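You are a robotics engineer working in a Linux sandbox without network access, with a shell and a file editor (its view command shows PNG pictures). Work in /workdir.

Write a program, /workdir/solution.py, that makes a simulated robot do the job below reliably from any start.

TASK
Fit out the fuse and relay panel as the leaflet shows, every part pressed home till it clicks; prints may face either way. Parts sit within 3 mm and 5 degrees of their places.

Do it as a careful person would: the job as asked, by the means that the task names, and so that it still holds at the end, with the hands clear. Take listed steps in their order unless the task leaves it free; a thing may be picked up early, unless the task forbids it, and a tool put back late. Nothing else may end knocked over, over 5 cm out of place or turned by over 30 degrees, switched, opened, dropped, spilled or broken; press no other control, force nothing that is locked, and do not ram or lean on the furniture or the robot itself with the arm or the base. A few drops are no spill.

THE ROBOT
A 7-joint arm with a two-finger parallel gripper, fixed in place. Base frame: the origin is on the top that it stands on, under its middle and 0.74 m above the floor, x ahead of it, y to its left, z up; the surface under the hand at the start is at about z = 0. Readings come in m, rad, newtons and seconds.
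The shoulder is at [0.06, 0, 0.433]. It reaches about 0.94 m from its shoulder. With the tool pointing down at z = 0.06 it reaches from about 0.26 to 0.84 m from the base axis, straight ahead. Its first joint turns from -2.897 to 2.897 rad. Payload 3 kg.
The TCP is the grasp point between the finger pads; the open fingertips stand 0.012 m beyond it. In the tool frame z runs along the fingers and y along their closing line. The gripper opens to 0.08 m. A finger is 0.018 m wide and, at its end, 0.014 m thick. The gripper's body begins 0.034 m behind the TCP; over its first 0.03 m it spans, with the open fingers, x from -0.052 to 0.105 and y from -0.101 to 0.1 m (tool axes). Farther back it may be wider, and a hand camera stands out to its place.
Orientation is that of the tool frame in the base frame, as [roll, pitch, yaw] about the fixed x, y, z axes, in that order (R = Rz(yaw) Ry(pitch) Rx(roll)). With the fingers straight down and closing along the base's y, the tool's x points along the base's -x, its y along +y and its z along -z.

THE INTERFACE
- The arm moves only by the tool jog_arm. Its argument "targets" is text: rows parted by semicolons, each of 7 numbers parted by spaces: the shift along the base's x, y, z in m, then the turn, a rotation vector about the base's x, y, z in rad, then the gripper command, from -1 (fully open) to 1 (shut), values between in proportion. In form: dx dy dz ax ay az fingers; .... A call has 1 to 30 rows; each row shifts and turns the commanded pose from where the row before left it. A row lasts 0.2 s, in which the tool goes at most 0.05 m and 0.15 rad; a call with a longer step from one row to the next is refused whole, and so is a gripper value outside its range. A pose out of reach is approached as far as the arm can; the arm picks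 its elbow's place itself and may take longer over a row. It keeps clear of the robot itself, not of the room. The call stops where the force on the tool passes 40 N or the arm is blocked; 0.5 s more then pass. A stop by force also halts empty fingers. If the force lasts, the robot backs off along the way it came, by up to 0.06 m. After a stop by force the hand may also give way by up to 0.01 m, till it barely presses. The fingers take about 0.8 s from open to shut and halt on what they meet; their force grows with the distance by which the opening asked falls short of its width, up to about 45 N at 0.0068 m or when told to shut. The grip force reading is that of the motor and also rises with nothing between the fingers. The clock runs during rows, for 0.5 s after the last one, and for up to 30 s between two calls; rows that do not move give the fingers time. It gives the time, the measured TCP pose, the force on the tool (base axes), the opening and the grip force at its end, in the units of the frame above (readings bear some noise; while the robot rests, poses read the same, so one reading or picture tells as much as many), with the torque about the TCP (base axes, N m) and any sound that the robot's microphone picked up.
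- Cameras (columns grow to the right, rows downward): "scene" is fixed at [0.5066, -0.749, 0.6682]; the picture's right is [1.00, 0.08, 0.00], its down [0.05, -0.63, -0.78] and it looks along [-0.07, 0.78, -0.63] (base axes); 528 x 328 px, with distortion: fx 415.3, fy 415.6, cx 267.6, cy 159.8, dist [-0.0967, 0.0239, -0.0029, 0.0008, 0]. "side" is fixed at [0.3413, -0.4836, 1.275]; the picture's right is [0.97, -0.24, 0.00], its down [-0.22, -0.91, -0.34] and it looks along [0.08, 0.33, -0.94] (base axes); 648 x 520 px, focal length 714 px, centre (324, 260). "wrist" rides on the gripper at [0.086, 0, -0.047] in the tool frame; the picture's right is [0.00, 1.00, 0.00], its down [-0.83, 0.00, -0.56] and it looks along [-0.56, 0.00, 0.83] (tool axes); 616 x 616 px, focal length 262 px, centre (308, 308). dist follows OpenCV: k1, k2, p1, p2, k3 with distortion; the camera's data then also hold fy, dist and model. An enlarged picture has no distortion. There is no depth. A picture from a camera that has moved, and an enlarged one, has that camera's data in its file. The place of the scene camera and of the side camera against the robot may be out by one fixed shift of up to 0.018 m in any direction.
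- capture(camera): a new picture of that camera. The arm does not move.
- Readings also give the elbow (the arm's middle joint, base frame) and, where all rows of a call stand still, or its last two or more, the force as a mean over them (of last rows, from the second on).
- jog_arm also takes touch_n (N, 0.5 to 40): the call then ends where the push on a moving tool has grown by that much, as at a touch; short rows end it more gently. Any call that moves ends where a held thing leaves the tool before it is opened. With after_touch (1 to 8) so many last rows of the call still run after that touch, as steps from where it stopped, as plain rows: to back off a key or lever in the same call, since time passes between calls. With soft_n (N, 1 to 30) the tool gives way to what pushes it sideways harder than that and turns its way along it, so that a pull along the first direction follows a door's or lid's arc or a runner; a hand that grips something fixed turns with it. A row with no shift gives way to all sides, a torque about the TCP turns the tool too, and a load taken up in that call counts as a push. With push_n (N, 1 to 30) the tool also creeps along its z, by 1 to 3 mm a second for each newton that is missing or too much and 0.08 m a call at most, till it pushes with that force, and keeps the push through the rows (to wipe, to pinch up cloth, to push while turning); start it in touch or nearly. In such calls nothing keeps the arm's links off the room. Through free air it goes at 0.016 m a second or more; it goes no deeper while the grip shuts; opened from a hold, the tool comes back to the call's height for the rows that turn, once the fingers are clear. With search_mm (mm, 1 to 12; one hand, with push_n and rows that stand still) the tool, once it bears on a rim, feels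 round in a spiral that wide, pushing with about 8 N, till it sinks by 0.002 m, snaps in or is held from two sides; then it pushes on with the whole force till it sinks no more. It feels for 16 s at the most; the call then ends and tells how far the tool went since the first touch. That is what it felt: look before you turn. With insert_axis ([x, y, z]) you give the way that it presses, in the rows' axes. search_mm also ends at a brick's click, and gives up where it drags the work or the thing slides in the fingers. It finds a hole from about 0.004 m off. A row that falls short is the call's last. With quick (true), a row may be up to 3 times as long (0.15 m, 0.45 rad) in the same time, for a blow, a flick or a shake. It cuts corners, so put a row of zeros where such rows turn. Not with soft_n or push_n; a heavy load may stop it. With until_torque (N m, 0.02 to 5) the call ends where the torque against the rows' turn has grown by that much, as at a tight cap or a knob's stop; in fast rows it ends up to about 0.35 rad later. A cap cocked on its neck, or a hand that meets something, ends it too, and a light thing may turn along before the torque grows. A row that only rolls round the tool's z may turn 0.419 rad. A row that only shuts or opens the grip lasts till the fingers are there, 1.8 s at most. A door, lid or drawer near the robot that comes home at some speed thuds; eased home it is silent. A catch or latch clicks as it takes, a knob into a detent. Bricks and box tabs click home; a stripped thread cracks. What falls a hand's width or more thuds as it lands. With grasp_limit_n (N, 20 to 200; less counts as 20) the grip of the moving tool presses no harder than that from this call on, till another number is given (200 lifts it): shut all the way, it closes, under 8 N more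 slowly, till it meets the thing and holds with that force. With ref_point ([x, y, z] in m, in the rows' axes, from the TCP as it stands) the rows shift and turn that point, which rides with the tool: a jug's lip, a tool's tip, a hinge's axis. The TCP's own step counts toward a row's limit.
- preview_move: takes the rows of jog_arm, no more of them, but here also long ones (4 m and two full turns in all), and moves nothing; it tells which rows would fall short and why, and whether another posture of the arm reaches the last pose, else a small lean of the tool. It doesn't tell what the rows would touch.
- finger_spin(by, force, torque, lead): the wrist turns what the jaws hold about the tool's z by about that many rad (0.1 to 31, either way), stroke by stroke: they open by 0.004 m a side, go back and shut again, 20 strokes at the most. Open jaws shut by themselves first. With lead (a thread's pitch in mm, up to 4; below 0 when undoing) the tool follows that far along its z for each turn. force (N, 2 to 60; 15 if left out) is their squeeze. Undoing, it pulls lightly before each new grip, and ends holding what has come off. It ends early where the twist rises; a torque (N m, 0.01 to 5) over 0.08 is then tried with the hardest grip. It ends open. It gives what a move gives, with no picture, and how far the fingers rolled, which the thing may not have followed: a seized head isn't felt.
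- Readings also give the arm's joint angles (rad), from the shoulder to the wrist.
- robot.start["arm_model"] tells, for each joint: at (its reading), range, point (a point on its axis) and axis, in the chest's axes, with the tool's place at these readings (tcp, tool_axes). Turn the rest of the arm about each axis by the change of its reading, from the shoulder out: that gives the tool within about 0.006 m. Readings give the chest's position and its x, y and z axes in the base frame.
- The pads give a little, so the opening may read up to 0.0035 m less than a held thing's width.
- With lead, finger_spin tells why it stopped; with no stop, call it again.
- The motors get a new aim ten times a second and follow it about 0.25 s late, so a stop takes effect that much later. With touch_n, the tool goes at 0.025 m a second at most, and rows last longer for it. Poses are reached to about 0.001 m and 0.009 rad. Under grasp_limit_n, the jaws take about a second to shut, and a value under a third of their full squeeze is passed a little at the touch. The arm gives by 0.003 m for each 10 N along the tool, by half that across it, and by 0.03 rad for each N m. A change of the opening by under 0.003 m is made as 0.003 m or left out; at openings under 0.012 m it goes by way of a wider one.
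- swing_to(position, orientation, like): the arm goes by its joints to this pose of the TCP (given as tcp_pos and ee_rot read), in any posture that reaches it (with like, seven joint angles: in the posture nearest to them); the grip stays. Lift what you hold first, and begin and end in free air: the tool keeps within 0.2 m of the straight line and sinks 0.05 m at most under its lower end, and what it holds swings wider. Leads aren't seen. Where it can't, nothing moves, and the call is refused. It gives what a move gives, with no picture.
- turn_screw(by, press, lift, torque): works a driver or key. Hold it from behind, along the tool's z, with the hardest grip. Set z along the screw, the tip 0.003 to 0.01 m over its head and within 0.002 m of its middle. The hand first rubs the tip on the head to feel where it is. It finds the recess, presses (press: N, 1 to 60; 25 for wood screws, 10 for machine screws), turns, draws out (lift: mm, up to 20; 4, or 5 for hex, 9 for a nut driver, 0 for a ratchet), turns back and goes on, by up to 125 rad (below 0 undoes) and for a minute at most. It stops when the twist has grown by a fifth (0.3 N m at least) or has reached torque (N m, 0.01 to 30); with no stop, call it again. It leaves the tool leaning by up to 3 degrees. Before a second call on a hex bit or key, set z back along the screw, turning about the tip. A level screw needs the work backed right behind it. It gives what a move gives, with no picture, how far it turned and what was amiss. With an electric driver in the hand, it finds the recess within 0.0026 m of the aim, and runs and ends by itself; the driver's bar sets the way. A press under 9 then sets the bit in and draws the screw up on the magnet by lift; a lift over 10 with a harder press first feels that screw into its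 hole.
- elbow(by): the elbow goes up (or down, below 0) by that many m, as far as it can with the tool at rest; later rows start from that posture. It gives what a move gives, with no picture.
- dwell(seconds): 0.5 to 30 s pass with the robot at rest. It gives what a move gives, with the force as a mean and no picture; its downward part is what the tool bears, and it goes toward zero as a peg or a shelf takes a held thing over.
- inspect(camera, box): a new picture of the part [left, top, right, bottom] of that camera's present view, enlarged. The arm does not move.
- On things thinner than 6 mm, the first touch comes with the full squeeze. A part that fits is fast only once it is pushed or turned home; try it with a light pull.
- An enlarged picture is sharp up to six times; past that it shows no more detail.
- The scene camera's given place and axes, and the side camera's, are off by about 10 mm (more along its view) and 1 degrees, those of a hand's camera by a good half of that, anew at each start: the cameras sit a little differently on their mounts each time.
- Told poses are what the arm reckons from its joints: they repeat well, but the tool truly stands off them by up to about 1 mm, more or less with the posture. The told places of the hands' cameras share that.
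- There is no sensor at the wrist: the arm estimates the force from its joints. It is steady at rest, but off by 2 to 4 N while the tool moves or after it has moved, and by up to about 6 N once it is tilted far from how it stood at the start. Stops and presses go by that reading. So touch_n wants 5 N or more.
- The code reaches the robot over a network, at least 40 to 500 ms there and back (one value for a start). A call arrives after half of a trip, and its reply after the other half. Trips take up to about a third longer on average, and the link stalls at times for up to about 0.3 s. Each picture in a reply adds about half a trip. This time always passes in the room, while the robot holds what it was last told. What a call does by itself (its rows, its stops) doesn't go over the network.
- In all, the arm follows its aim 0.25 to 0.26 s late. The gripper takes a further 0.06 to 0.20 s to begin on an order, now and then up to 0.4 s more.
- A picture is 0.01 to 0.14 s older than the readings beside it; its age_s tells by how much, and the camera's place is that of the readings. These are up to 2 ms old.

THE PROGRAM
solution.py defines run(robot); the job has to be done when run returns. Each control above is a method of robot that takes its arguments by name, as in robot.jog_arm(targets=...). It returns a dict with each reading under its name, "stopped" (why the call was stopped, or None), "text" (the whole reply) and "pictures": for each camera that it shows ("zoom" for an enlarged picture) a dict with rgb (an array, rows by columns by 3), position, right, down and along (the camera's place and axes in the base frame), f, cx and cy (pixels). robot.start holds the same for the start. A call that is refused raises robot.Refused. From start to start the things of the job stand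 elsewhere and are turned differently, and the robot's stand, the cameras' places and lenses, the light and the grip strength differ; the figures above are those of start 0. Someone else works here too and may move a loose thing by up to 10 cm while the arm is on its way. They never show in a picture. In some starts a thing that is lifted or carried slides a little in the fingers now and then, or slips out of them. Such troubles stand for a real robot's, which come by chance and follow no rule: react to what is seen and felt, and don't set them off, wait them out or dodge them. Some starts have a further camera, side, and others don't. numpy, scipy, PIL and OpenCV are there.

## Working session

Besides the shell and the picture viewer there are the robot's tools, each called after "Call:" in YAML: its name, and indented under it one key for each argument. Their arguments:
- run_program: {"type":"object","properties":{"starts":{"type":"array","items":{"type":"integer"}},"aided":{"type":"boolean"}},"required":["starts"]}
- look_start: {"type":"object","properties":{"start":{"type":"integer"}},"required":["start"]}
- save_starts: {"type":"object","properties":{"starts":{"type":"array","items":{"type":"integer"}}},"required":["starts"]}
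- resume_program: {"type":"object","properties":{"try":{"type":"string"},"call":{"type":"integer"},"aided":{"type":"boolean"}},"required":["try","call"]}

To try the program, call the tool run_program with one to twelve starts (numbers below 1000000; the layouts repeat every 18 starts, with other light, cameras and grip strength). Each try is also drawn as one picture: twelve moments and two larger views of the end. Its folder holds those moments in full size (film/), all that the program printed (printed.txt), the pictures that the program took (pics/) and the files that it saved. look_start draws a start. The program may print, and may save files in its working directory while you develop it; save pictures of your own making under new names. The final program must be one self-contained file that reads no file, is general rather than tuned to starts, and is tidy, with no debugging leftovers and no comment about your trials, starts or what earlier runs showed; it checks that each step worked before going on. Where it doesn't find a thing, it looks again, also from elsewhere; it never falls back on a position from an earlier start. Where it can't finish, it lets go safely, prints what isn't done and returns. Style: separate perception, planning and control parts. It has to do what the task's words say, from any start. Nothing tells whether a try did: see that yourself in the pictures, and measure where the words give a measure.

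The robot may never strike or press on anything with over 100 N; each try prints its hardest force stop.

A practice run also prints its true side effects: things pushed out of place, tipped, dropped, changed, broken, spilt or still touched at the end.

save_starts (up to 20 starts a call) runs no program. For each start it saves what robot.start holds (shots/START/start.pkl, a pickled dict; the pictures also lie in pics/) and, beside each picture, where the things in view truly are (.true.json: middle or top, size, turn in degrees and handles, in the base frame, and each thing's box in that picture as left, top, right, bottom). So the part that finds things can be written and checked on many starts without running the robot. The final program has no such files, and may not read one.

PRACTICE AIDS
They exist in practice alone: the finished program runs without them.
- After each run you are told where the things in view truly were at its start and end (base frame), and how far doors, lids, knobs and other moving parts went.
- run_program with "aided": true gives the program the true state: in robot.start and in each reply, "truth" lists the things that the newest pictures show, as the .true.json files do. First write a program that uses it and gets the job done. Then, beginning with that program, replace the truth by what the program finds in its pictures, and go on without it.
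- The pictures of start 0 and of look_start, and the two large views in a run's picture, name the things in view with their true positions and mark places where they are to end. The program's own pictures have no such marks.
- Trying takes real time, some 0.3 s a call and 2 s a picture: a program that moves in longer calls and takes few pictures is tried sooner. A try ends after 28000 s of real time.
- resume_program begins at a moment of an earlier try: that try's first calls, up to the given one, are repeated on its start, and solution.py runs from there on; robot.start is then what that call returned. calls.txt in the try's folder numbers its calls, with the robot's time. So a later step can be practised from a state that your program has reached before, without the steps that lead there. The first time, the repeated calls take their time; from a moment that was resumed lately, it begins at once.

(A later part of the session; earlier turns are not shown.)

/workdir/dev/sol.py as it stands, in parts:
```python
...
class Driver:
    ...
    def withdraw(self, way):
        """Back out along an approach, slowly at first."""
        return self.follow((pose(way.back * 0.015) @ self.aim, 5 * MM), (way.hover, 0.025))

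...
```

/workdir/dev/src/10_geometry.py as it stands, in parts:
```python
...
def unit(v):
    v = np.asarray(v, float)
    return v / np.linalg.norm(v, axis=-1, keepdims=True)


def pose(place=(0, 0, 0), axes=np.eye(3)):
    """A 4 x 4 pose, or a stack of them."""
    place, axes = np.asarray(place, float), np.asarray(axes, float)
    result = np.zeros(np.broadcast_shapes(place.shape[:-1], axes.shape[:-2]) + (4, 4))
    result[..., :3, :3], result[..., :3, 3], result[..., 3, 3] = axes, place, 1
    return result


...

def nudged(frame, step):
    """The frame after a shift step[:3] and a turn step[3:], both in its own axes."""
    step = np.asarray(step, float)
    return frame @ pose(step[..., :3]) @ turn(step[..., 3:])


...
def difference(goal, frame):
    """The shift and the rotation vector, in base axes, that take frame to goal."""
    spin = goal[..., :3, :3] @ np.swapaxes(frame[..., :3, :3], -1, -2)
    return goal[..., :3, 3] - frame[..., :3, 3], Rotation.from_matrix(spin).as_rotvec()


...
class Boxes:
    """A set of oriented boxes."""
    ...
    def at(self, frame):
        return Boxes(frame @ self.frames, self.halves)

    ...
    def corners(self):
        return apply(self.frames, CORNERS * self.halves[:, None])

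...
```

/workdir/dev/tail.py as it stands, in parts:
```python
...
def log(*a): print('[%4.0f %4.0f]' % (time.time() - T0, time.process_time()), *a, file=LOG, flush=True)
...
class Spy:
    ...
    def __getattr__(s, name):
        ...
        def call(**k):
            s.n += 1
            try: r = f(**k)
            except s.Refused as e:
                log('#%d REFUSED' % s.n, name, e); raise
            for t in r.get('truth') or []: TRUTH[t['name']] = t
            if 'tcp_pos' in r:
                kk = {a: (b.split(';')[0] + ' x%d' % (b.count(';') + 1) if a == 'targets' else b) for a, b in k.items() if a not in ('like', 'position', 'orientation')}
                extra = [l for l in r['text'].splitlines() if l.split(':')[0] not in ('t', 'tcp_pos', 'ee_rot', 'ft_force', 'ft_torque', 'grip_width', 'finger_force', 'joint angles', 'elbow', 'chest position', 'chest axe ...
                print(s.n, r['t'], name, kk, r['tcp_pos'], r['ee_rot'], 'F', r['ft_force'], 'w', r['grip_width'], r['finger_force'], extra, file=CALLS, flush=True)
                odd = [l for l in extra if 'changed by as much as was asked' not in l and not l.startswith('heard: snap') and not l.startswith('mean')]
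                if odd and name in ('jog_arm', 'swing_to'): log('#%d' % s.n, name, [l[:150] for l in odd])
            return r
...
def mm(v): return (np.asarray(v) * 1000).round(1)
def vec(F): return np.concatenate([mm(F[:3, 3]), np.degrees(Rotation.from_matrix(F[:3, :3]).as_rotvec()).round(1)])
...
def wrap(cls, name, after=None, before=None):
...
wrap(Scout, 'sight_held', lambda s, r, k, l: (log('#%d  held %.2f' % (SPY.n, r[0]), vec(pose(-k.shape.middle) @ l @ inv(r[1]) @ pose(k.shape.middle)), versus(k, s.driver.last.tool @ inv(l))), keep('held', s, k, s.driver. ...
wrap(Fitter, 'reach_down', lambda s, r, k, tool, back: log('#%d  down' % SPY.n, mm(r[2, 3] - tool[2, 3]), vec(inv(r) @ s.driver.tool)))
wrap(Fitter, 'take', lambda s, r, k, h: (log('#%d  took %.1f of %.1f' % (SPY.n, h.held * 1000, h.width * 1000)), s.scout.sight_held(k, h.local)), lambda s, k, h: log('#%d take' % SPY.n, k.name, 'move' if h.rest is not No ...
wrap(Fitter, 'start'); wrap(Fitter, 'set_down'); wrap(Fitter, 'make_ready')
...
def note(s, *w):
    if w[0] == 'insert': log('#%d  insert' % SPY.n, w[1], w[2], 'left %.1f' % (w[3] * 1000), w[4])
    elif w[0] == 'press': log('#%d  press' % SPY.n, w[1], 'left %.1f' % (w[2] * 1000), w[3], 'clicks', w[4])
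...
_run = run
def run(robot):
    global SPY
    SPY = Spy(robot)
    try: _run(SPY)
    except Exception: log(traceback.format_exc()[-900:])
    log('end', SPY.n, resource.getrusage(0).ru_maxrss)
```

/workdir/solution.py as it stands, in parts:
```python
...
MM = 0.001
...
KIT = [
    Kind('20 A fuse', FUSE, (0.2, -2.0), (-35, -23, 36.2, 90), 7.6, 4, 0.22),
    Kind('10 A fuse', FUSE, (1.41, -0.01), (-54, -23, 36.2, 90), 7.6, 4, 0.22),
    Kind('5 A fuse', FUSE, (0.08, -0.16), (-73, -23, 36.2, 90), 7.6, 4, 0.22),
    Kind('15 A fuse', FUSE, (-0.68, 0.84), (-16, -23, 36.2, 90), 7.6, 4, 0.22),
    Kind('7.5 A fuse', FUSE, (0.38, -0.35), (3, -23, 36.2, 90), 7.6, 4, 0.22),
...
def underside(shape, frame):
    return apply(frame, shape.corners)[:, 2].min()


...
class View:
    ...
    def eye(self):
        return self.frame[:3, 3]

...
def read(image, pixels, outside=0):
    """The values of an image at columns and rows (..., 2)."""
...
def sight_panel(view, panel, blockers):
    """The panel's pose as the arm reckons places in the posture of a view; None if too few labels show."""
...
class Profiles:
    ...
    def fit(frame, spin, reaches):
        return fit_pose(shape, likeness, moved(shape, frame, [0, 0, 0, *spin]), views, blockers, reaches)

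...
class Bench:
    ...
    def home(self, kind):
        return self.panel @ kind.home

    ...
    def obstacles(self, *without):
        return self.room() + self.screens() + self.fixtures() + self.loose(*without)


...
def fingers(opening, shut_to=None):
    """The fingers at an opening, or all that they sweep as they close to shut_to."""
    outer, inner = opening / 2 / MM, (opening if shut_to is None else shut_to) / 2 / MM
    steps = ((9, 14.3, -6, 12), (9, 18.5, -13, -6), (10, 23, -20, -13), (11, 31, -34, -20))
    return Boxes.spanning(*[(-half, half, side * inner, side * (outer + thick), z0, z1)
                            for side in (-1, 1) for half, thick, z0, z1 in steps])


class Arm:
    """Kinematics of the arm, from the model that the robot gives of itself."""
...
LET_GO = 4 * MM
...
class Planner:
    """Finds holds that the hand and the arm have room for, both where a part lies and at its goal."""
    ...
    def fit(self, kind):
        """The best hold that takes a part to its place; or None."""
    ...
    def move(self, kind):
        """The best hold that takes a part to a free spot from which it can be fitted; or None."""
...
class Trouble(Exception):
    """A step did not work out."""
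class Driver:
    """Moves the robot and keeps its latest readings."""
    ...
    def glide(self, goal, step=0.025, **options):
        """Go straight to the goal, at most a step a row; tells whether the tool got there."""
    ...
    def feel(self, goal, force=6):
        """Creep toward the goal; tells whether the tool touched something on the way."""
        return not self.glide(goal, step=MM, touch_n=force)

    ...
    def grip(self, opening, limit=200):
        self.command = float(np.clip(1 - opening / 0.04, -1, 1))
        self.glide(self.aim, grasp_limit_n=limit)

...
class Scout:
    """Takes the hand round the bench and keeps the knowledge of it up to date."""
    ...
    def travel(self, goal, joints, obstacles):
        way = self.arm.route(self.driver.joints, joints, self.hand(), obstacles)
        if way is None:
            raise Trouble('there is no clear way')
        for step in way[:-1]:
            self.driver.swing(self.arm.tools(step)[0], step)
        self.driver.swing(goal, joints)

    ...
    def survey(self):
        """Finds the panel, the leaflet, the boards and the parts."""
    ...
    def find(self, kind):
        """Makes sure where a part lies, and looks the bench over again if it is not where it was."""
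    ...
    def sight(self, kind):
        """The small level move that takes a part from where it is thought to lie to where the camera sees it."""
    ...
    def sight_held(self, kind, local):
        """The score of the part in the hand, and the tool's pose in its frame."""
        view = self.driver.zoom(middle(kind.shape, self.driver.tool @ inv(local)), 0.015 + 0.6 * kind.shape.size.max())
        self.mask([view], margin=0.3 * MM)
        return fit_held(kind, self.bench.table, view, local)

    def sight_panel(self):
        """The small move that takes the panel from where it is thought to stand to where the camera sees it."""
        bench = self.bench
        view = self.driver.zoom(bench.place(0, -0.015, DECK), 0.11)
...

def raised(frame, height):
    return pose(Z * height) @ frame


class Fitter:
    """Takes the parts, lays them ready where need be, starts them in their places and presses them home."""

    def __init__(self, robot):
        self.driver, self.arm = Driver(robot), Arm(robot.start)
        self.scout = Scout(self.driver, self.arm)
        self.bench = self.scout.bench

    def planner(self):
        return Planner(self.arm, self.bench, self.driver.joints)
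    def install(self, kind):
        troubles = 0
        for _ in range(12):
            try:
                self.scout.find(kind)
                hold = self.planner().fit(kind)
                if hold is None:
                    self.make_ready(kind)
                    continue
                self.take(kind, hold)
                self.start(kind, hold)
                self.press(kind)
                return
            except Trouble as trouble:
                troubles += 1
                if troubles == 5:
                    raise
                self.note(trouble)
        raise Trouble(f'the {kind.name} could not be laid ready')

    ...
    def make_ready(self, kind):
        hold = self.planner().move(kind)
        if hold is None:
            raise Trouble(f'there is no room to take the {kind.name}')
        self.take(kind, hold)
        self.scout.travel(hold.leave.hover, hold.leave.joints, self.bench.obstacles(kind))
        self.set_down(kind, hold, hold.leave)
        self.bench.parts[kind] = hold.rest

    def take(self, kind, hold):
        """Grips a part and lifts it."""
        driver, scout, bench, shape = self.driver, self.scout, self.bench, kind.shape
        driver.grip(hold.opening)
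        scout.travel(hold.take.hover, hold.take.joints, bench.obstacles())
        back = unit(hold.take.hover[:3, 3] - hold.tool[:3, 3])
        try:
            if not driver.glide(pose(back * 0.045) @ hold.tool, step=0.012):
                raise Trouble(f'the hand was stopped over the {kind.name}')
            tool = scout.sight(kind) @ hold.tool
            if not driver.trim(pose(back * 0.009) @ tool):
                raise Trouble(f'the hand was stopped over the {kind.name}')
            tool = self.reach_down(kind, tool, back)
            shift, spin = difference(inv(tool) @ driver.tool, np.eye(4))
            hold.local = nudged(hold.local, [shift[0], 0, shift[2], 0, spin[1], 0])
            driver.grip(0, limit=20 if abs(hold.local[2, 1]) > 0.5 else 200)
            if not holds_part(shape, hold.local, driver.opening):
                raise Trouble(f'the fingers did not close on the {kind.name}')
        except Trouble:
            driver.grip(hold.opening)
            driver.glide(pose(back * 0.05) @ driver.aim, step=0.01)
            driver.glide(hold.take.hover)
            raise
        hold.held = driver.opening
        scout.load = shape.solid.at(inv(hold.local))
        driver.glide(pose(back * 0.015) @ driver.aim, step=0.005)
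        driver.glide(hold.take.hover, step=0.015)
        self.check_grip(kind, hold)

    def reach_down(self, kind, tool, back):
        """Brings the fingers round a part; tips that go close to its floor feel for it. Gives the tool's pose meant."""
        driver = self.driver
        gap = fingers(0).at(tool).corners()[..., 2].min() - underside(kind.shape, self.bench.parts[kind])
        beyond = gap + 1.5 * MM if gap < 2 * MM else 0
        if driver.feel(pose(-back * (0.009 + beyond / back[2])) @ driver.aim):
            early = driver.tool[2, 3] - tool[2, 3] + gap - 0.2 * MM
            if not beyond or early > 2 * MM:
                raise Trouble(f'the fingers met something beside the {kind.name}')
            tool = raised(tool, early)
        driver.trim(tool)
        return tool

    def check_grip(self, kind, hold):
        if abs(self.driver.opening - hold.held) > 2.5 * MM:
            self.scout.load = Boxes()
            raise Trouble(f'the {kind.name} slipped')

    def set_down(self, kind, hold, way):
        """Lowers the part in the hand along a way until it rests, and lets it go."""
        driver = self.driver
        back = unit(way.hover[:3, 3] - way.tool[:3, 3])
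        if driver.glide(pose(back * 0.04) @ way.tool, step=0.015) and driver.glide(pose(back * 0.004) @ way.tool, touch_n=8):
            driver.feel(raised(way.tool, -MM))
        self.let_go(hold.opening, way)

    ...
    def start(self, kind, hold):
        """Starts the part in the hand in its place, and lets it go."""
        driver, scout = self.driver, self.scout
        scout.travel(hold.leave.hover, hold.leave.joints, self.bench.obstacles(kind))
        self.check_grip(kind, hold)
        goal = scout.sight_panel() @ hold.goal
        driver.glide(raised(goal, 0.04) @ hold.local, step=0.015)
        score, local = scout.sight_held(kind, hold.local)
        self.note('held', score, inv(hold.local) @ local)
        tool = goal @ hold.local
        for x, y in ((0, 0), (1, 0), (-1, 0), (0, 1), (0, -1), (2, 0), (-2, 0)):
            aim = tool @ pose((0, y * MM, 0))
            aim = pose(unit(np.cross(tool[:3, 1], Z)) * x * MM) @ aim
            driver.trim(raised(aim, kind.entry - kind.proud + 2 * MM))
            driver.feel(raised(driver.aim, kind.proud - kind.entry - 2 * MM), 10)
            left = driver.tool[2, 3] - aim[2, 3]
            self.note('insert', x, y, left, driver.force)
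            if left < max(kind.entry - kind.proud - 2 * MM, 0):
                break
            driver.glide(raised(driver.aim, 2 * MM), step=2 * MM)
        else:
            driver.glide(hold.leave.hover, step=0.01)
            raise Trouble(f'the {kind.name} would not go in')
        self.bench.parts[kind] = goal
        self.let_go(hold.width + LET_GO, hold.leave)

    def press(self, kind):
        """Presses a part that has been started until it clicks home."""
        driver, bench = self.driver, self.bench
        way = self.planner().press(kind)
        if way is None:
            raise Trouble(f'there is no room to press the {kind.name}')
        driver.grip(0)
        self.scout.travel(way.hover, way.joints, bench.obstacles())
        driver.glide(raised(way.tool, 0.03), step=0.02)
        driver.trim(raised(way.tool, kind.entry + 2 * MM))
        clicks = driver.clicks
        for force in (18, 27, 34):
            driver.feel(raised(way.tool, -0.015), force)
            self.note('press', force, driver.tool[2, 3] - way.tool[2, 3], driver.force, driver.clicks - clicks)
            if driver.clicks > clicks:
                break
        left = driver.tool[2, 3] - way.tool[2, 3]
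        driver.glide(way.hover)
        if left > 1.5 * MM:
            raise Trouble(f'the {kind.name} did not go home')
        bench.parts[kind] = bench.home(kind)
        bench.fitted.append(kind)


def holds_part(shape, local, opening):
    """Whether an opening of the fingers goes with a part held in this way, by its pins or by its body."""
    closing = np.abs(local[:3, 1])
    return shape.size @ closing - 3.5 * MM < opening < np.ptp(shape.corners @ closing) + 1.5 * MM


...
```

```bash
cd /workdir; cat dev/src/34_fit.py dev/src/36_survey.py
```

```text
# ======================================================================================
# Perception: fitting a part to pictures
# ======================================================================================

TONE_WEIGHTS = np.array([1.0, 1.0, 0.7], np.float32)


class Likeness:
    """Tells how well tones go with a hue, which glare may wash out toward grey."""

    def __init__(self, hue, table):
        self.hue, self.table = np.array(hue, float), table
        self.vivid = norm(self.hue - GREY) > 0.4

    def __call__(self, tones):
        u, v = tones[..., 1] - self.table[0], tones[..., 2] - self.table[1]
        du, dv = self.hue - GREY
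        along = ((u - GREY[0]) * du + (v - GREY[1]) * dv) / (du * du + dv * dv + 1e-6)
        along = np.clip(along, np.clip(0.4 / (np.hypot(du, dv) + 1e-6), 0.35, 0.8), 1.4)
        miss = (u - GREY[0] - along * du) ** 2 + (v - GREY[1] - along * dv) ** 2
        near = np.exp(-miss / (2 * (0.045 + 0.13 * along * np.hypot(du, dv)) ** 2))
        return near * (1 - 0.85 * np.exp(-(u * u + v * v) / (2 * 0.055 ** 2)))


class Strangeness:
    """Tells how far tones are from having the table's hue."""

    vivid = False

    def __init__(self, table):
        self.table = table

    def __call__(self, tones):
        return np.clip(norm(tones[..., 1:] - self.table, axis=-1) / 0.04 - 0.9, 0, 1)


def level_tones(views, grid):
    """For each view that takes in some of a grid: that window of the grid and the tones there."""
    for view in views:
        window = view.window(grid)
        if window is not None:
            points = grid.points[window]
            yield window, view.tones(view.project(points), 0.6 * grid.step / view.pixel_size(points.mean(axis=(0, 1))))


def level_evidence(views, grid, likeness):
    """What the views agree on at a grid's level: the lie of edges (as a doubled angle) and the hue."""
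    total = np.zeros(grid.points.shape[:2] + (4,), np.float32)
    for window, tones in level_tones(views, grid):
        dx, dy = (cv2.Sobel(tones, -1, *order, scale=1 / 8) * TONE_WEIGHTS for order in ((1, 0), (0, 1)))
        xx, yy, xy = (np.einsum('ijk,ijk->ij', *pair) for pair in ((dx, dx), (dy, dy), (dx, dy)))
        strength = xx + yy + 0.025 ** 2
        layers = np.dstack([(xx - yy) / strength, 2 * xy / strength, likeness(tones), np.ones_like(xx)])
        total[window] += np.where(np.isfinite(strength + tones[..., 0])[..., None], layers, 0)
    return total[..., :3] / np.maximum(total[..., 3:], 1)


def face_template(sides, yaw, step, reach):
    """Weights for the layers of level_evidence that answer to a rectangle."""
    cells = np.arange(-reach, reach + 1, dtype=np.float32) * step
    x = cells * np.cos(yaw) + cells[:, None] * np.sin(yaw)
    y = cells[:, None] * np.cos(yaw) - cells * np.sin(yaw)
    x, y = np.abs(x) - sides[0] / 2, np.abs(y) - sides[1] / 2
    beyond = np.maximum(x, y)
    rim = region(np.maximum(1 - np.abs(beyond) / (1.3 * step), 0)) * np.sign(x - y)
    hue = region(beyond < 0) - 0.7 * region((beyond > 2 * step) & (beyond < 5 * step))
    return np.dstack([rim * np.cos(2 * yaw), rim * np.sin(2 * yaw), 0.7 * hue]).astype(np.float32)


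def rests(shape):
    """The ways in which a shape may lie, as turns, with a quarter turn and its head up or down."""
    if shape is COVER:
        return [np.eye(4)]
    lying = [turn(X * np.pi / 2), turn(Y * np.pi / 2)]
    return lying[:1 if shape in (BUNG, FUSE) else 2] + [turn(X * np.pi)]


def face_matches(sides, likeness, views, zone, halves, level, step, count):
    """The best level poses of a rectangle within a zone, with their scores; no two of them alike."""
    cells = int(norm(sides[:2]) / 2 / step) + 6
    yaws = np.linspace(0, np.pi, int(np.clip(max(sides[:2]) / step, 16, 60)), endpoint=False)
    grid = Grid(pose(Z * (level - zone[2, 3])) @ zone, *(np.array(halves) + cells * step), step)
    evidence = level_evidence(views, grid, likeness)
    scores = np.array([cv2.matchTemplate(evidence, face_template(sides, yaw, step, cells), cv2.TM_CCORR)
                       for yaw in yaws])
    found, apart = [], int(0.6 * max(sides[:2]) / step)
    for _ in range(count):
        n, row, column = np.unravel_index(scores.argmax(), scores.shape)
        frame = pose(grid.place((column + cells, row + cells)), zone[:3, :3]) @ turn(Z * yaws[n])
        found.append((scores[n, row, column], frame))
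        scores[np.abs(wrapped(2 * (yaws - yaws[n]))) < 1.8,
               max(row - apart, 0):row + apart, max(column - apart, 0):column + apart] = -1
    return found


def rough_poses(shape, likeness, views, zone, halves, floors, step, count):
    """Poses within a zone at which a top face of the shape shows, best first, with their scores."""
    found = []
    for rest, floor in itertools.product(rests(shape), floors):
        sides = np.abs(rest[:3, :3]) @ shape.size
        top = sides[2] * (0.5 if shape is BUNG and rest[2, 2] > -0.5 else 1)
        for score, frame in face_matches(sides, likeness, views, zone, halves, floor + top, step, count):
            found.append((score, frame @ pose(Z * (sides[2] / 2 - top)) @ rest @ pose(-shape.middle)))
    found.sort(key=lambda pair: -pair[0])
    distinct = []
    for score, frame in found:
        if not any(alike(shape, frame, other) for _, other in distinct):
            distinct.append((score, frame))
    return distinct


def alike(shape, one, other):
    """Whether the shape's body takes up about the same room at two poses."""
    return (norm(middle(shape, one) - middle(shape, other)) < 0.5 * shape.size.max()
            and np.abs(np.sum(one[:3, :3] * other[:3, :3], axis=0)).min() > 0.85)


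class Profiles:
    """How strongly the pictures show an edge, at offsets across each edge of a shape at a pose."""

    def __init__(self, shape, likeness, frame, views, blockers, reach):
        self.reach, self.step = reach, reach / 12
        wide = np.arange(-15, 16) * self.step
        views = [view for view in views if view.shows(apply(frame, shape.points[::8]), Boxes()).any()]
        rows, strengths, marks = [np.zeros((0, 6 + 2 * len(views)))], [np.zeros((0, 25))], [np.zeros((0, 2), bool)]
        for n, view in enumerate(views):
            edges = shape.edges(apply(inv(frame), view.eye[None])[0])
            shown = view.shows(apply(frame, edges[0]), blockers)
            if not shown.any():
                continue
            places, alongs, across, rim, pin = (item[shown] for item in edges)
            pixels, right, ahead = view.project(apply(frame, places + np.array([0 * across, across, alongs]) * MM))
            pixels = (pixels[:, None, None] + (right - pixels)[:, None, None] * wide[:, None] / MM
                      + (ahead - pixels)[:, None, None] * np.array([-0.6, 0, 0.6])[:, None, None])
            tones = view.tones(pixels, 0.6 * self.step / view.pixel_size(frame[:3, 3])).mean(axis=1)
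            hue = likeness(tones)
            change = norm((tones[:, 4:-2] - tones[:, 2:-4]) * TONE_WEIGHTS, axis=2)
            inside, outside = hue[:, :-6], hue[:, 6:]
            fitting = np.where(pin[:, None], 1 - 0.8 * likeness.vivid * np.maximum(inside, outside),
                               np.where(rim[:, None], 0.15 + 0.85 * inside * (1 - 0.8 * likeness.vivid * outside),
                                        0.1 + 0.5 * np.minimum(inside, outside)))
            strengths.append(np.nan_to_num(change / (change + 0.1) * fitting))
            seen_as = np.zeros((len(places), len(views), 2))
            seen_as[:, n] = across @ frame[:3, :3].T @ view.frame[:3, :2]
            rows.append(np.column_stack([across, np.cross(places - shape.middle, across),
                                         seen_as.reshape(len(places), -1)]))
            marks.append(np.column_stack([rim, pin]))
        self.rows, self.strengths = np.concatenate(rows), np.concatenate(strengths)
        self.rim, self.pin = np.concatenate(marks).T

    def search(self, spreads):
        """The small move of the shape that puts most of its edges on strong ones, by sampling."""
        chance = np.random.default_rng(0)
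        mean, root = np.zeros(6), np.diag(spreads)
        starts = np.arange(len(self.rows)) * 25
        for _ in range(6):
            moves = mean + chance.normal(size=(150, 6)) @ root.T
            cells = np.clip(moves @ self.rows[:, :6].T / self.step + 12.5, 0, 24).astype(int)
            scores = self.strengths.ravel()[cells + starts].mean(axis=1) - 0.001 * np.sum((moves / spreads) ** 2, axis=1)
            best = moves[np.argsort(scores)[-20:]]
            mean, root = best.mean(axis=0), np.linalg.cholesky(np.cov(best.T) + 0.15 * root @ root.T)
        return mean

    def peaks(self, expected, spread):
        """The offset and the strength of the best edge near the expected offset of each point."""
        level, offsets = self.strengths, np.arange(-11, 12) * self.step
        crest = (level[:, 1:-1] >= level[:, :-2]) & (level[:, 1:-1] > level[:, 2:])
        nearness = np.exp(-((offsets - expected[:, None]) / spread) ** 2 / 2)
        index, each = np.argmax(level[:, 1:-1] * crest * nearness, axis=1), np.arange(len(level))
        before, top, after = (level[each, index + k] for k in range(3))
        between = np.clip(0.5 * (after - before) / np.maximum(2 * top - before - after, 1e-6), -0.5, 0.5)
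        return offsets[index] + between * self.step, top * crest[each, index]

    def polish(self, give):
        """The small move that puts the edges on their nearest peaks, and how well each then lies.

        Each camera may be a little off its place.
        """
        move = np.zeros(self.rows.shape[1])
        prior = np.diag(np.array([*give, *[0.3 * MM] * (len(move) - 6)]) ** -2.0)
        for spread in np.array([0.4, 0.3, 0.25, 0.2]) * self.reach:
            offsets, strengths = self.peaks(self.rows @ move, spread)
            support = strengths / (1 + ((offsets - self.rows @ move) / spread) ** 2) ** 2
            weights = support / (0.4 * self.reach) ** 2
            move = np.linalg.solve(self.rows.T @ (self.rows * weights[:, None]) + prior,
                                   self.rows.T @ (weights * offsets))
        return move[:6], support

    def score(self, support):
        """Sums up how well the edges lie; the outline counts only as far as it shows on all sides."""
        def mean(among):
            return np.sum(support * among) / (among.sum() + 5)

        outline = self.rim & ~self.pin
        facing = np.concatenate([self.rows[:, :3], -self.rows[:, :3]], axis=1).argmax(axis=1)
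        sides = [outline & (facing == n) for n in range(6)]
        weakest = sorted(mean(side) for side in sides if side.sum() > 0.04 * outline.sum())[:2]
        return (mean(outline) + sum(weakest) / 2) / 2 + 0.7 * mean(~self.rim & ~self.pin) + 0.5 * mean(self.pin)


def fit_pose(shape, likeness, frame, views, blockers, reaches, give=(5 * MM,) * 3 + (0.3,) * 3):
    """The pose near a given one at which the shape's edges lie on those of the pictures, after its score.

    give tells how far the pose may be out along and about each of the shape's axes.
    """
    levers = np.array([1, 1, 1, *(norm(shape.size * (1 - np.eye(3)), axis=1) / 2)])
    for reach in reaches:
        profiles = Profiles(shape, likeness, frame, views, blockers, reach)
        if not len(profiles.rows):
            return 0, frame
        if reach > 1.5 * MM:
            move = profiles.search(np.minimum(0.35 * reach / levers, give))
            support = profiles.peaks(profiles.rows[:, :6] @ move, 0.15 * reach)
            support = support[1] / (1 + ((support[0] - profiles.rows[:, :6] @ move) / (0.15 * reach)) ** 2) ** 2
        else:
            move, support = profiles.polish(give)
        frame = moved(shape, frame, move)
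    return profiles.score(support), frame


def best(fits):
    return max(fits, key=lambda fit: fit[0])


def reversals(shape, frame):
    """The turns, in a shape's own axes, that leave it as it lies or put it end for end."""
    return [0 * Z] if shape is COVER else [0 * Z, np.pi * (X if abs(frame[2, 0]) > 0.7 else Y)]


def locate(shape, likeness, seeds, views, blockers):
    """The best fit from rough poses, which may be end for end, on the wrong side or propped up."""
    def fit(frame, spin, reaches):
        return fit_pose(shape, likeness, moved(shape, frame, [0, 0, 0, *spin]), views, blockers, reaches)

    fits = [fit(frame, spin, (5 * MM, 2.5 * MM)) for frame in seeds for spin in reversals(shape, frame)]
    fits.sort(key=lambda pair: -pair[0])
    for _, frame in fits[:2]:
        for axis in np.eye(3)[np.argsort(np.abs(frame[2, :3]))[:2]]:
            lean = 0.35 * 0.03 / max(norm(shape.size * (1 - axis)), 0.03)
            fits += [fit(frame, axis * lean * side, (5 * MM, 5 * MM, 2.5 * MM)) for side in (-1, 1)]
    _, frame = best(fits)
    square = shape is not BUNG and abs(shape.size[0] - shape.size[1]) < 4.5 * MM
    return best(fit(frame, spin, (4 * MM, 2 * MM, 1.2 * MM, 1.2 * MM))
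                for spin in reversals(shape, frame) + [Z * np.pi / 2] * int(square))
# ======================================================================================
# Perception: the survey of the bench
# ======================================================================================

ZONE = (0.45, 0.32)
FAINT = 0.04
LEVEL = (0.05, 0.05, 0.001, 0.002, 0.002, 0.2)


def table_hue(views, panel):
    seen = [tones.reshape(-1, 3) for _, tones in level_tones(views, Grid(panel @ pose(-Y * 0.08), 0.4, 0.2, 0.005))]
    return np.nanmedian(np.concatenate(seen), axis=0)[1:]


def find_leaflet(views, panel, table):
    """The leaflet stands behind the panel: a wide stretch without the table's hue."""
    grid = Grid(panel @ pose((0, 0.22, 0)), 0.5, 0.14, 0.004)
    paper = level_evidence(views, grid, Strangeness(table))[..., 2]

    def pattern(x, y):
        return [region((np.abs(x) < 0.2) & (y > 0) & (y < 0.03))
                - region((np.abs(x) < 0.2) & (y < 0) & (y > -0.03))
                - 0.5 * region((np.abs(np.abs(x) - 0.24) < 0.02) & (np.abs(y - 0.01) < 0.01))]

    frame, score = best_match(grid, [paper], pattern, 0.27, np.arange(-30, 31, 2) * DEG)
    if score < 0.3:
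        return None
    return fit_pose(PAGE, Strangeness(table), frame, views, Boxes(), (0.025, 0.012, 0.005), LEVEL)[1]


def holder_contrast(board, frame, views, grey):
    """By how much more edges show on a board's holders than between them."""
    grid = Grid(frame @ pose(Z * board.size[2]), 0.08, 0.065, 0.0015)
    edges = norm(level_evidence(views, grid, grey)[..., :2], axis=2)
    away = board.solid[1:].at(frame).distances(grid.points).min(axis=2)
    return edges[away < 0.001].mean() - edges[away > 0.005].mean()


def find_boards(views, panel, table):
    """The poses of the two boards that the parts came on."""
    grey = Likeness(GREY, table)
    fits = []
    for _, rough in face_matches(BOARDS[0].size, grey, views, panel, ZONE, 0.008, 0.004, 6):
        rough[2, 3] = panel[2, 3]
        if norm(rough[:2, 3] - panel[:2, 3]) > 0.12:
            for (n, board), yaw in itertools.product(enumerate(BOARDS), (0, np.pi)):
                score, frame = fit_pose(board, grey, rough @ turn(Z * yaw), views, Boxes(), (0.01, 0.004), LEVEL)
                fits.append((score + holder_contrast(board, frame, views, grey), frame, n))
    boards = {}
    for score, frame, n in sorted(fits, key=lambda fit: -fit[0]):
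        if score > 0.4 and n not in boards and all(norm(frame[:2, 3] - at[:2, 3]) > 0.12 for at in boards.values()):
            boards[n] = frame
    return boards


def hue_spots(kind, likeness, views, zone, halves, count):
    """The middles of the most marked patches of a part's hue and size."""
    grid = Grid(pose(Z * (0.6 * kind.shape.size.min() + 0.004)) @ zone, *halves, 0.002)
    total = np.zeros(grid.points.shape[:2] + (2,), np.float32)
    for window, tones in level_tones(views, grid):
        hue = likeness(tones)
        total[window] += np.dstack([np.nan_to_num(hue), np.isfinite(hue)])
    hue, size = total[..., 0] / np.maximum(total[..., 1], 1), kind.shape.size.max() / grid.step
    patches = blur(hue, 0.22 * size) - blur(hue, 0.7 * size)
    peaks = np.argwhere((patches == ndimage.maximum_filter(patches, int(size))) & (patches > 0.02))
    peaks = peaks[np.argsort(-patches[tuple(peaks.T)])][:count]
    return grid.place(peaks[:, ::-1]) * [1, 1, 0] + Z * zone[2, 3]


def candidates(kind, table, views, zone, halves, fixtures):
    """Poses within a zone at which a part may lie, best first, with their scores."""
    shape, likeness = kind.shape, Likeness(kind.hue, table)
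    step = np.clip(shape.size.max() / 15, 1.0 * MM, 2.2 * MM)
    floors = zone[2, 3] + np.array([0, 0.008])
    if likeness.vivid or shape is FUSE:
        reach = [0.008 + 0.2 * shape.size.max()] * 2
        rough = [pair for spot in hue_spots(kind, likeness, views, zone, halves, 4 if likeness.vivid else 20)
                 for pair in rough_poses(shape, likeness, views, pose(spot), reach, floors, step, 2)]
    else:
        rough = rough_poses(shape, likeness, views, zone, halves, floors, step, 25)
    rough = [(score, frame) for score, frame in sorted(rough, key=lambda pair: -pair[0])
             if fixtures.clearance(shape.body, frame[None])[0] > -0.0085]
    fits = []
    for score, frame in rough[:8 if likeness.vivid else 16]:
        fit, frame = best(fit_pose(shape, likeness, moved(shape, frame, [0, 0, 0, *spin]), views, fixtures.grown(-MM),
                                   (6 * MM, 3 * MM)) for spin in reversals(shape, frame))
        afloat = np.clip(min(underside(shape, frame), fixtures.clearance(shape.solid, frame[None])[0]), 0, 1)
        fits.append((fit * score / (1 + (afloat / 0.01) ** 2), frame))
    return sorted(fits, key=lambda fit: -fit[0])


def assign(options):
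    """For each kind one of its scored poses, or none: the likeliest choice in which no two overlap."""
    beam = [(1.0, {})]
    for kind, fits in sorted(options.items(), key=lambda item: -item[0].shape.size.prod()):
        frames, grown = np.array([frame for _, frame in fits]).reshape(-1, 4, 4), []
        for total, chosen in beam:
            taken = sum((other.shape.body.at(frame) for other, (_, frame) in chosen.items()), Boxes())
            free = np.flatnonzero(taken.clearance(kind.shape.body, frames) > -2.5 * MM)
            grown += [(total * fits[n][0], {**chosen, kind: fits[n]}) for n in free[:3]] + [(total * FAINT, chosen)]
        beam = sorted(grown, key=lambda state: -state[0])[:40]
    return beam[0][1]


def pinpoint(kind, table, views, guess, floor, blockers):
    """The best fit of a part in close pictures of the place where it is thought to lie."""
    shape, likeness = kind.shape, Likeness(kind.hue, table)
    step = np.clip(shape.size.max() / 25, 0.7 * MM, 2 * MM)
    rough = rough_poses(shape, likeness, views, pose(middle(shape, guess)), [0.012] * 2,
                        floor + np.array([0, 0.008]), step, 2)
    seeds = [guess] + [frame for _, frame in rough[:4] if not alike(shape, frame, guess)][:3]
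    return locate(shape, likeness, seeds, views, blockers)


def settled(kind, table, views, fit, floors, blockers):
    """The fit of a part that lies flat on one of the floors, if that explains the pictures about as well."""
    shape, (score, frame) = kind.shape, fit
    frame = squared(shape, frame)
    flat = laid(shape, frame, min(floors, key=lambda floor: abs(floor - underside(shape, frame))))
    tilt = norm(difference(flat, frame)[1])
    if tilt > 10 * DEG or abs(middle(shape, flat)[2] - middle(shape, frame)[2]) > 3 * MM:
        return score, frame
    flat_score, refitted = refit(kind, table, views, flat, blockers, (2 * MM, 1.2 * MM, 1.2 * MM))
    if flat_score < 0.85 * score and tilt * norm(shape.size) > 2.6 * MM:
        return score, frame
    return score, laid(shape, refitted, underside(shape, flat))


def refit(kind, table, views, frame, blockers, reaches):
    """The fit of a part that may have shifted and turned on its floor."""
    up = np.abs(frame[2, :3])
    give = np.concatenate([(3 - 2.8 * up) * MM, 0.004 + 0.1 * up])
    return fit_pose(kind.shape, Likeness(kind.hue, table), frame, views, blockers, reaches, give)


def fit_held(kind, table, view, local):
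    """The score of a part in the hand and the tool's pose in its frame; the fingers let it slide in their plane."""
    across = np.abs(local[:3, 1])
    give = np.concatenate([(3 - 2.9 * across) * MM, 0.004 + 0.12 * across])
    score, frame = fit_pose(kind.shape, Likeness(kind.hue, table), view.tool @ inv(local), [view], Boxes(),
                            (5 * MM, 2.5 * MM, 1.2 * MM, 0.8 * MM), give)
    return score, inv(frame) @ view.tool
```

```bash
cd /workdir; cat dev/sv.py dev/t_plan.py dev/calls.sh dev/build.py; cat dev/data.py; ls runs; nproc; free -m
```

```text
import sys; sys.path.insert(0,'/workdir/dev')
from data import *
FITS=pickle.load(open('/workdir/dev/fits.pkl','rb'))
def unpack(p,m):
    v=View.__new__(View); v.rgb=cv2.imdecode(p['rgb'],1); v.told=p['told']; v.focal=p['focal']; v.centre=p['centre']; v.lens=None; v.mount=m; v.blurred={}; v.hidden=np.zeros(v.rgb.shape[:2],bool); v.tool=p['tool']; v.opening=p['opening']; return v
def survey(i):
    d=pickle.load(open(glob.glob(f'/workdir/runs/01[56]_start{i}/survey.pkl')[0],'rb')); m=Mount(); m.samples=[d['told']]; m.error=d['error']; d['mount']=m
    for k in ('wide','tiles','cal'): d[k]=[unpack(p,m) for p in d[k]]
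    return d
def truths():
    if not os.path.exists('/workdir/dev/th.pkl'):
        out={}
        for i in range(18):
            d=pickle.load(open(path_of(i),'rb')); out[i]=truth_of(i,d)
        pickle.dump(out,open('/workdir/dev/th.pkl','wb'))
    return pickle.load(open('/workdir/dev/th.pkl','rb'))
TH=truths()
def mask(views,boxes,margin=0.003):
    for view in views: view.hide((fingers(view.opening) + PALM[:2]).grown(margin).at(view.tool) + boxes)
def bench_of(i):
    l=pickle.load(open('/workdir/dev/large.pkl','rb'))[i]; b=Bench(l['panel']); b.table=l['table']; b.leaflet=l['leaflet']; b.boards=l['boards']; return b
def shot(p):
    d=pickle.load(open(p,'rb')); m=Mount(); m.error=d['error']; d['v']=unpack(d['view'],m); d['k']=d['kind'] and [k for k in KIT if k.name==d['kind']][0]; return d
def mm(v): return (np.asarray(v) * 1000).round(1)
def vec(F): return np.concatenate([mm(F[:3, 3]), np.degrees(Rotation.from_matrix(F[:3, :3]).as_rotvec()).round(1)])
from sv import *
import multiprocessing as mp
cv2.setNumThreads(1)
def true_bench(i):
    b=bench_of(i)
    for k in KIT:
        r=FITS[i,k.name]; G=squared(k.shape,pose(-r['med']*MM+Z*b.panel[2,3])@r['G']); t=r['true']
        flat=laid(k.shape,G,0); low=apply(G,k.shape.corners)[:,2].min()-b.panel[2,3]
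        if norm(difference(flat,G)[1])<5*DEG: G=laid(k.shape,G,b.panel[2,3]+(0.008 if low>0.005 else 0))
        b.parts[k]=G
    return b
def one(i):
    start=pickle.load(open(glob.glob(f'/workdir/runs/01[56]_start{i}/survey.pkl')[0],'rb'))['start']; arm=Arm(start); q=np.array(start['joint angles'])
    b=true_bench(i); P=Planner(arm,b,q); s='%2d'%i; t0=time.time(); notes=[]
    for k in KIT:
        h=P.fit(k)
        if h: s+=' F%3.1f/%2.0f'%(h.cost+h.take.cost+h.leave.cost,lean_of(h.tool)/DEG)
        else:
            h=P.move(k)
            if h:
                b.parts[k]=h.rest; h2=P.fit(k); s+=' M%3.1f%s'%(h.cost,'   ' if h2 else '!!!')
                if h.cost>4.5: notes.append((k.name,'closing',h.local[:3,1].round(),'lean %.0f'%(lean_of(h.tool)/DEG),round(h.cost,1)))
            else: s+=' -------'; notes.append((k.name,'NONE',(middle(k.shape,b.parts[k])*1000).round(),b.parts[k][2,:3].round(2)))
        b.parts[k]=b.home(k); b.fitted.append(k)
    return s+' %.0fs'%(time.time()-t0)+''.join('\n      '+' '.join(map(str,n)) for n in notes[:3])
if __name__=='__main__':
    with mp.Pool(2) as p:
        for r in p.imap(one,list(map(int,sys.argv[1:])) or range(18)): print(r,flush=True)
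#!/bin/bash
awk -v a=$2 -v b=$3 '$1>=a && $1<=b' /workdir/runs/$1/calls2.txt | sed "s/stopped in row \([0-9]*\): the force on the tool changed by as much as was asked; the commanded pose now lies on the row.s line, as far along as the tool got/STOP \1/; s/-\?0\.000000/0/g; s/'targets': //; s/jog_arm //; s/'mean force: [^']*'//" | cut -c1-${4:-230}
import sys,glob,os
def text(tail=None,skip=()):
    parts=[open(f).read().rstrip('\n') for f in sorted(glob.glob('/workdir/dev/src/*.py')) if not any(s in f for s in skip)]
    if tail: parts.append(open(tail).read().rstrip('\n'))
    return '\n\n\n'.join(parts)+'\n'
if __name__=='__main__':
    open('/workdir/dev/sol.py','w').write(text())
    if len(sys.argv)>1: open('/workdir/solution.py','w').write(text(None if sys.argv[1]=='final' else sys.argv[1]))
import sys; sys.path.insert(0,'/workdir/dev')
from sol import *
import pickle,glob,time,os
np.set_printoptions(suppress=True,linewidth=200,precision=3)
def load(path):
    d=pickle.load(open(path,'rb')); m=Mount(); d['mount']=m; V={}
    for tag,p,tool,aim,q in d['views']:
        p['rgb']=cv2.imdecode(p['rgb'],1); v=View(p,m); m.note(tool,v.told); v.aim=aim; v.q=q; v.reading=tool; V[tag]=v
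    for v in V.values(): v.tool=v.told@inv(m.told())
    d['V']=V; return d
def sheet(ims,cols,size,labels=None,path='/tmp/m.png'):
    out=[]
    for k,im in enumerate(ims):
        im=np.clip(np.nan_to_num(im),0,255).astype(np.uint8)
        if im.ndim==2: im=np.dstack([im]*3)
        s=size/im.shape[1]; im=cv2.resize(im,None,fx=s,fy=s,interpolation=cv2.INTER_AREA if s<1 else cv2.INTER_CUBIC)
        if labels: cv2.putText(im,str(labels[k]),(2,12),0,0.45,(255,0,0),1)
        out.append(im)
    H=max(i.shape[0] for i in out); W=max(i.shape[1] for i in out); rows=(len(out)+cols-1)//cols
    S=np.zeros((rows*H,cols*W,3),np.uint8)
    for k,im in enumerate(out): S[k//cols*H:k//cols*H+im.shape[0],k%cols*W:k%cols*W+im.shape[1]]=im
    cv2.imwrite(path,S[...,::-1])
def path_of(i): return sorted(glob.glob(f'/workdir/runs/01[234]_start{i}/data.pkl'))[-1]
def truth_of(i,d):
    th={t['name']:t for t in d['start']['truth']}
    for n,t in d['truth'].items(): th.setdefault(n,t)
    return th
def get(i):
    d=load(path_of(i)); P,E=pickle.load(open('/workdir/dev/cal.pkl','rb'))[i]; d['mount'].error=E; d['panel']=P; d['th']=truth_of(i,d); return d
TRUE=['twenty amp fuse','ten amp fuse','five amp fuse','fifteen amp fuse','seven and a half amp fuse','thirty amp fuse','fuse cover','starter relay','lamp relay','flasher unit','ignition unit','diode block','test port bung']
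def table_of(d):
    g=Grid(d['panel'],0.35,0.15,0.004); V=d['V']
    return np.nanmedian(np.concatenate([V[k].sample(V[k].tone(),g.points).reshape(-1,3) for k in V if k.startswith('mid')]),0)[1:]
def overlay(v,shape,F,half=None,size=300,colour=(0,255,0)):
    c=apply(F,shape.middle[None])[0]; px=v.project(c); r=(half or norm(shape.size)/2+0.009)/v.pixel_size(c); s=size/(2*r)
    M=np.array([[s,0,size/2-s*px[0]],[0,s,size/2-s*px[1]]]); im=cv2.warpAffine(v.rgb,M,(size,size),flags=cv2.INTER_CUBIC)
    p,a,x,rim,pin=shape.edges(apply(inv(F),v.eye[None])[0]); q=v.project(apply(F,p))*s+M[:,2]
    for (u,w),r_,p_ in zip(q,rim,pin): cv2.circle(im,(int(u*16),int(w*16)),14,(255,0,255) if p_ else colour if r_ else (0,255,255),-1,cv2.LINE_AA,4)
    return im
def centre_of(shape,F):
    c=shape.solid.corners().reshape(-1,3); return apply(F,((c.min(0)+c.max(0))/2)[None])[0]
002_start1
003_start0
004_start0
005_start0
006_start0
006_start18
006_start36
007_start0
008_start0
009_start0
010_start0
011_start0
012_start0
013_start1
013_start10
013_start11
013_start12
013_start2
013_start3
013_start4
013_start5
013_start6
013_start7
013_start8
013_start9
014_start13
014_start14
014_start15
014_start16
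014_start17
015_start0
015_start1
015_start10
015_start11
015_start2
015_start3
015_start4
015_start5
015_start6
015_start7
015_start8
015_start9
016_start12
016_start13
016_start14
016_start15
016_start16
016_start17
017_start0
017_start18
018_start0
018_start12
2
               total        used        free      shared  buff/cache   available
Mem:            3984         323        3527          13         358        3661
Swap:              0           0           0
```

View /workdir/start0/pics/000_side.png

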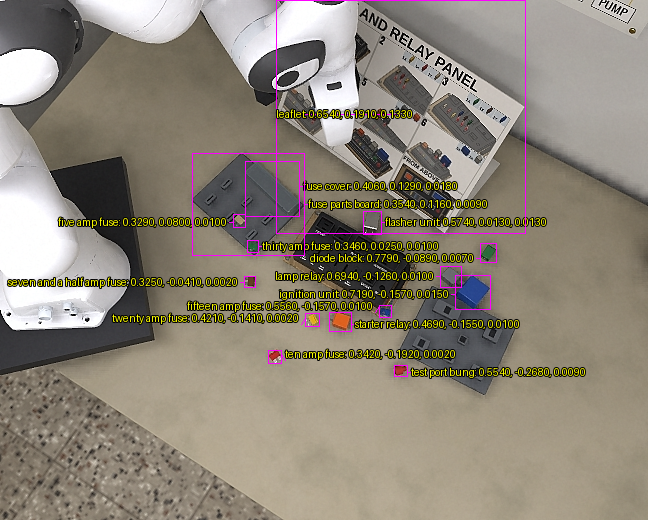

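```bash
cd /workdir; cat > dev/src/80_handling.py <<'EOF'
# ======================================================================================
# Control: handling the parts
# ======================================================================================

SEARCH = np.array([(0, 0), (1, 0), (-1, 0), (0, 1), (0, -1), (2, 0), (-2, 0)]) * MM


def holds_part(shape, local, opening):
    """Whether an opening of the fingers goes with a part held in this way, by its pins or by its body."""
    closing = np.abs(local[:3, 1])
    return shape.size @ closing - 3.5 * MM < opening < np.ptp(shape.corners @ closing) + 1.5 * MM


class Fitter:
    """Takes the parts, lays them ready where need be, starts them in their places and presses them home."""

    def __init__(self, robot):
        self.driver, self.arm = Driver(robot), Arm(robot.start)
        self.scout = Scout(self.driver, self.arm)
        self.bench = self.scout.bench
        self.carried = None

    def planner(self):
        return Planner(self.arm, self.bench, self.driver.joints)

    def note(self, *words):
        pass

    def install(self, kind):
        """Fits one part, beginning anew from a look at it when a step fails."""
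        troubles = 0
        for _ in range(14):
            try:
                self.scout.find(kind)
                hold = self.planner().fit(kind)
                if hold is None:
                    self.make_ready(kind)
                    continue
                self.take(kind, hold)
                self.start(kind, hold)
                self.press(kind)
                return
            except Trouble:
                self.put_back()
                troubles += 1
                if troubles == 6:
                    raise
        raise Trouble(f'the {kind.name} could not be laid ready')

    def make_ready(self, kind):
        hold = self.planner().move(kind)
        if hold is None:
            raise Trouble(f'there is no room to take the {kind.name}')
        self.take(kind, hold)
        self.set_down(kind, hold, hold.leave)
        self.bench.parts[kind] = hold.rest

    def take(self, kind, hold):
        """Grips a part and lifts it."""
        driver, scout, bench, way = self.driver, self.scout, self.bench, hold.take
        driver.grip(hold.opening)
        scout.travel(way.hover, way.joints, bench.obstacles())
        try:
            if not driver.glide(pose(way.back * 0.045) @ way.tool, 0.012):
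                raise Trouble(f'the hand was stopped over the {kind.name}')
            correction = scout.sight(kind)
            bench.parts[kind], way.tool = correction @ bench.parts[kind], correction @ way.tool
            way.tool = self.reach_down(kind, way)
            driver.grip(0, limit=20 if abs(hold.local[2, 1]) > 0.5 else 200)
            if not holds_part(kind.shape, hold.local, driver.opening):
                raise Trouble(f'the fingers did not close on the {kind.name}')
        except Trouble:
            self.let_go(hold.opening, way)
            raise
        shift, spin = difference(inv(way.tool) @ driver.tool, np.eye(4))
        hold.local = nudged(hold.local, [shift[0], 0, shift[2], 0, spin[1], 0])
        hold.held, self.carried = driver.opening, (kind, hold)
        scout.load = kind.shape.solid.at(inv(hold.local))
        driver.withdraw(way)
        self.check_grip()

    def reach_down(self, kind, way):
        """Brings the fingers round a part; tips that go close to its floor feel for it.

        Gives the pose meant for the tool, with the height of the floor as it was felt.
        """
        driver, tool = self.driver, way.tool
        gap = fingers(0).at(tool).corners()[..., 2].min() - underside(kind.shape, self.bench.parts[kind])
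        beyond = (gap + 4 * MM) / way.back[2] if gap < 2 * MM else 0
        if driver.feel(pose(way.back * 5 * MM) @ tool, pose(-way.back * beyond) @ tool, 6):
            early = driver.tool[2, 3] - tool[2, 3] + gap - 0.2 * MM
            if not beyond or early > 2 * MM:
                raise Trouble(f'the fingers met something beside the {kind.name}')
            return raised(tool, early)
        if beyond:
            driver.glide(tool)
        return tool

    def check_grip(self):
        kind, hold = self.carried
        if abs(self.driver.opening - hold.held) > 2.5 * MM:
            if self.driver.opening < 2 * MM:
                self.carried, self.scout.load = None, Boxes()
            raise Trouble(f'the {kind.name} slipped')

    def put_back(self):
        """Lays what the hand still holds where it was taken."""
        if self.carried:
            kind, hold = self.carried
            hold.held = self.driver.opening
            self.set_down(kind, hold, hold.take)

    def set_down(self, kind, hold, way):
        """Lowers the part in the hand along a way until it rests, and lets it go."""
        self.scout.travel(way.hover, way.joints, self.bench.obstacles(kind))
        self.check_grip()
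        if self.driver.glide(pose(way.back * 0.035) @ way.tool, 0.015):
            self.driver.feel(pose(way.back * 4 * MM) @ way.tool, raised(way.tool, -3 * MM), 6)
        self.let_go(hold.opening, way)

    def let_go(self, opening, way):
        self.driver.grip(opening)
        self.carried, self.scout.load = None, Boxes()
        self.driver.withdraw(way)

    def start(self, kind, hold):
        """Starts the part in the hand in its place, and lets it go."""
        driver, scout, way = self.driver, self.scout, hold.leave
        scout.travel(way.hover, way.joints, self.bench.obstacles(kind))
        self.check_grip()
        goal = scout.sight_panel() @ hold.goal
        tool, depth = goal @ hold.local, kind.entry - kind.proud
        driver.glide(raised(tool, 0.04), 0.015)
        try:
            self.check_grip()
            score, local = scout.sight_held(kind, hold.local)
            for along, across in SEARCH:
                aim = pose(unit(np.cross(tool[:3, 1], Z)) * along + tool[:3, 1] * across) @ tool
                driver.feel(raised(aim, depth + 2.5 * MM), raised(aim, -3.5 * MM), 16)
                left = driver.tool[2, 3] - aim[2, 3]
                self.note('insert', along, across, left, driver.force, driver.opening)
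                if left < depth - 2 * MM:
                    break
                driver.glide(raised(aim, depth + 2.5 * MM), 2 * MM)
            else:
                raise Trouble(f'the {kind.name} would not go in')
        except Trouble:
            driver.withdraw(way)
            raise
        self.bench.parts[kind] = goal
        self.let_go(hold.width + LET_GO, way)

    def press(self, kind):
        """Presses a part that has been started until it clicks home."""
        driver, bench = self.driver, self.bench
        way = self.planner().press(kind)
        if way is None:
            raise Trouble(f'there is no room to press the {kind.name}')
        driver.grip(0)
        self.scout.travel(way.hover, way.joints, bench.obstacles())
        driver.glide(raised(way.tool, 0.03), 0.02)
        clicks, near = driver.clicks, raised(way.tool, kind.entry + 2 * MM)
        for force in (18, 27, 34):
            driver.feel(near, raised(way.tool, -0.015), force)
            self.note('press', force, driver.tool[2, 3] - way.tool[2, 3], driver.force, driver.clicks - clicks)
            near = driver.aim
            if driver.clicks > clicks:
                break
        left = driver.tool[2, 3] - way.tool[2, 3]
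        driver.withdraw(way)
        if abs(left) > 1.5 * MM:
            raise Trouble(f'the {kind.name} did not go home')
        bench.parts[kind] = bench.home(kind)
        bench.fitted.append(kind)
EOF
python3 - <<'EOF'
import re
p='/workdir/dev/src/10_geometry.py'; s=open(p).read()
s=s.replace('''def nudged(frame, step):''','''def raised(frame, height):
    return pose(Z * height) @ frame


def nudged(frame, step):''')
open(p,'w').write(s)
p='/workdir/dev/tail.py'; s=open(p).read()
s=s.replace("wrap(Fitter, 'reach_down', lambda s, r, k, tool, back: log('#%d  down' % SPY.n, mm(r[2, 3] - tool[2, 3]), vec(inv(r) @ s.driver.tool)))","wrap(Fitter, 'reach_down', lambda s, r, k, way: log('#%d  down' % SPY.n, mm(r[2, 3] - way.tool[2, 3]), vec(inv(r) @ s.driver.tool)))")
s=s.replace("(log('#%d  took %.1f of %.1f' % (SPY.n, h.held * 1000, h.width * 1000)), s.scout.sight_held(k, h.local))","log('#%d  took %.1f of %.1f' % (SPY.n, h.held * 1000, h.width * 1000))")
s=s.replace("log('#%d  insert' % SPY.n, w[1], w[2], 'left %.1f' % (w[3] * 1000), w[4])","log('#%d  insert' % SPY.n, mm(w[1:3]), 'left %.1f' % (w[3] * 1000), w[4], mm(w[5]))")
s=s.replace("odd = [l for l in extra if 'changed by as much as was asked' not in l and not l.startswith('heard: snap') and not l.startswith('mean')]","odd = [l for l in extra if 'changed by as much as was asked' not in l and not l.startswith('mean')]")
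s+='''
def run(robot):
    global SPY
    SPY = Spy(robot)
    try:
        fitter = Fitter(SPY)
        fitter.scout.survey()
        for kind in KIT:
            try: fitter.install(kind)
            except Trouble as e: log('GAVE UP', kind.name, e)
    except Exception: log(traceback.format_exc()[-900:])
    log('end', SPY.n, resource.getrusage(0).ru_maxrss)
'''
open(p,'w').write(s)
EOF
python3 dev/build.py dev/tail.py; python3 -c "import ast;ast.parse(open('/workdir/solution.py').read())"
```

```text
(no output)
```

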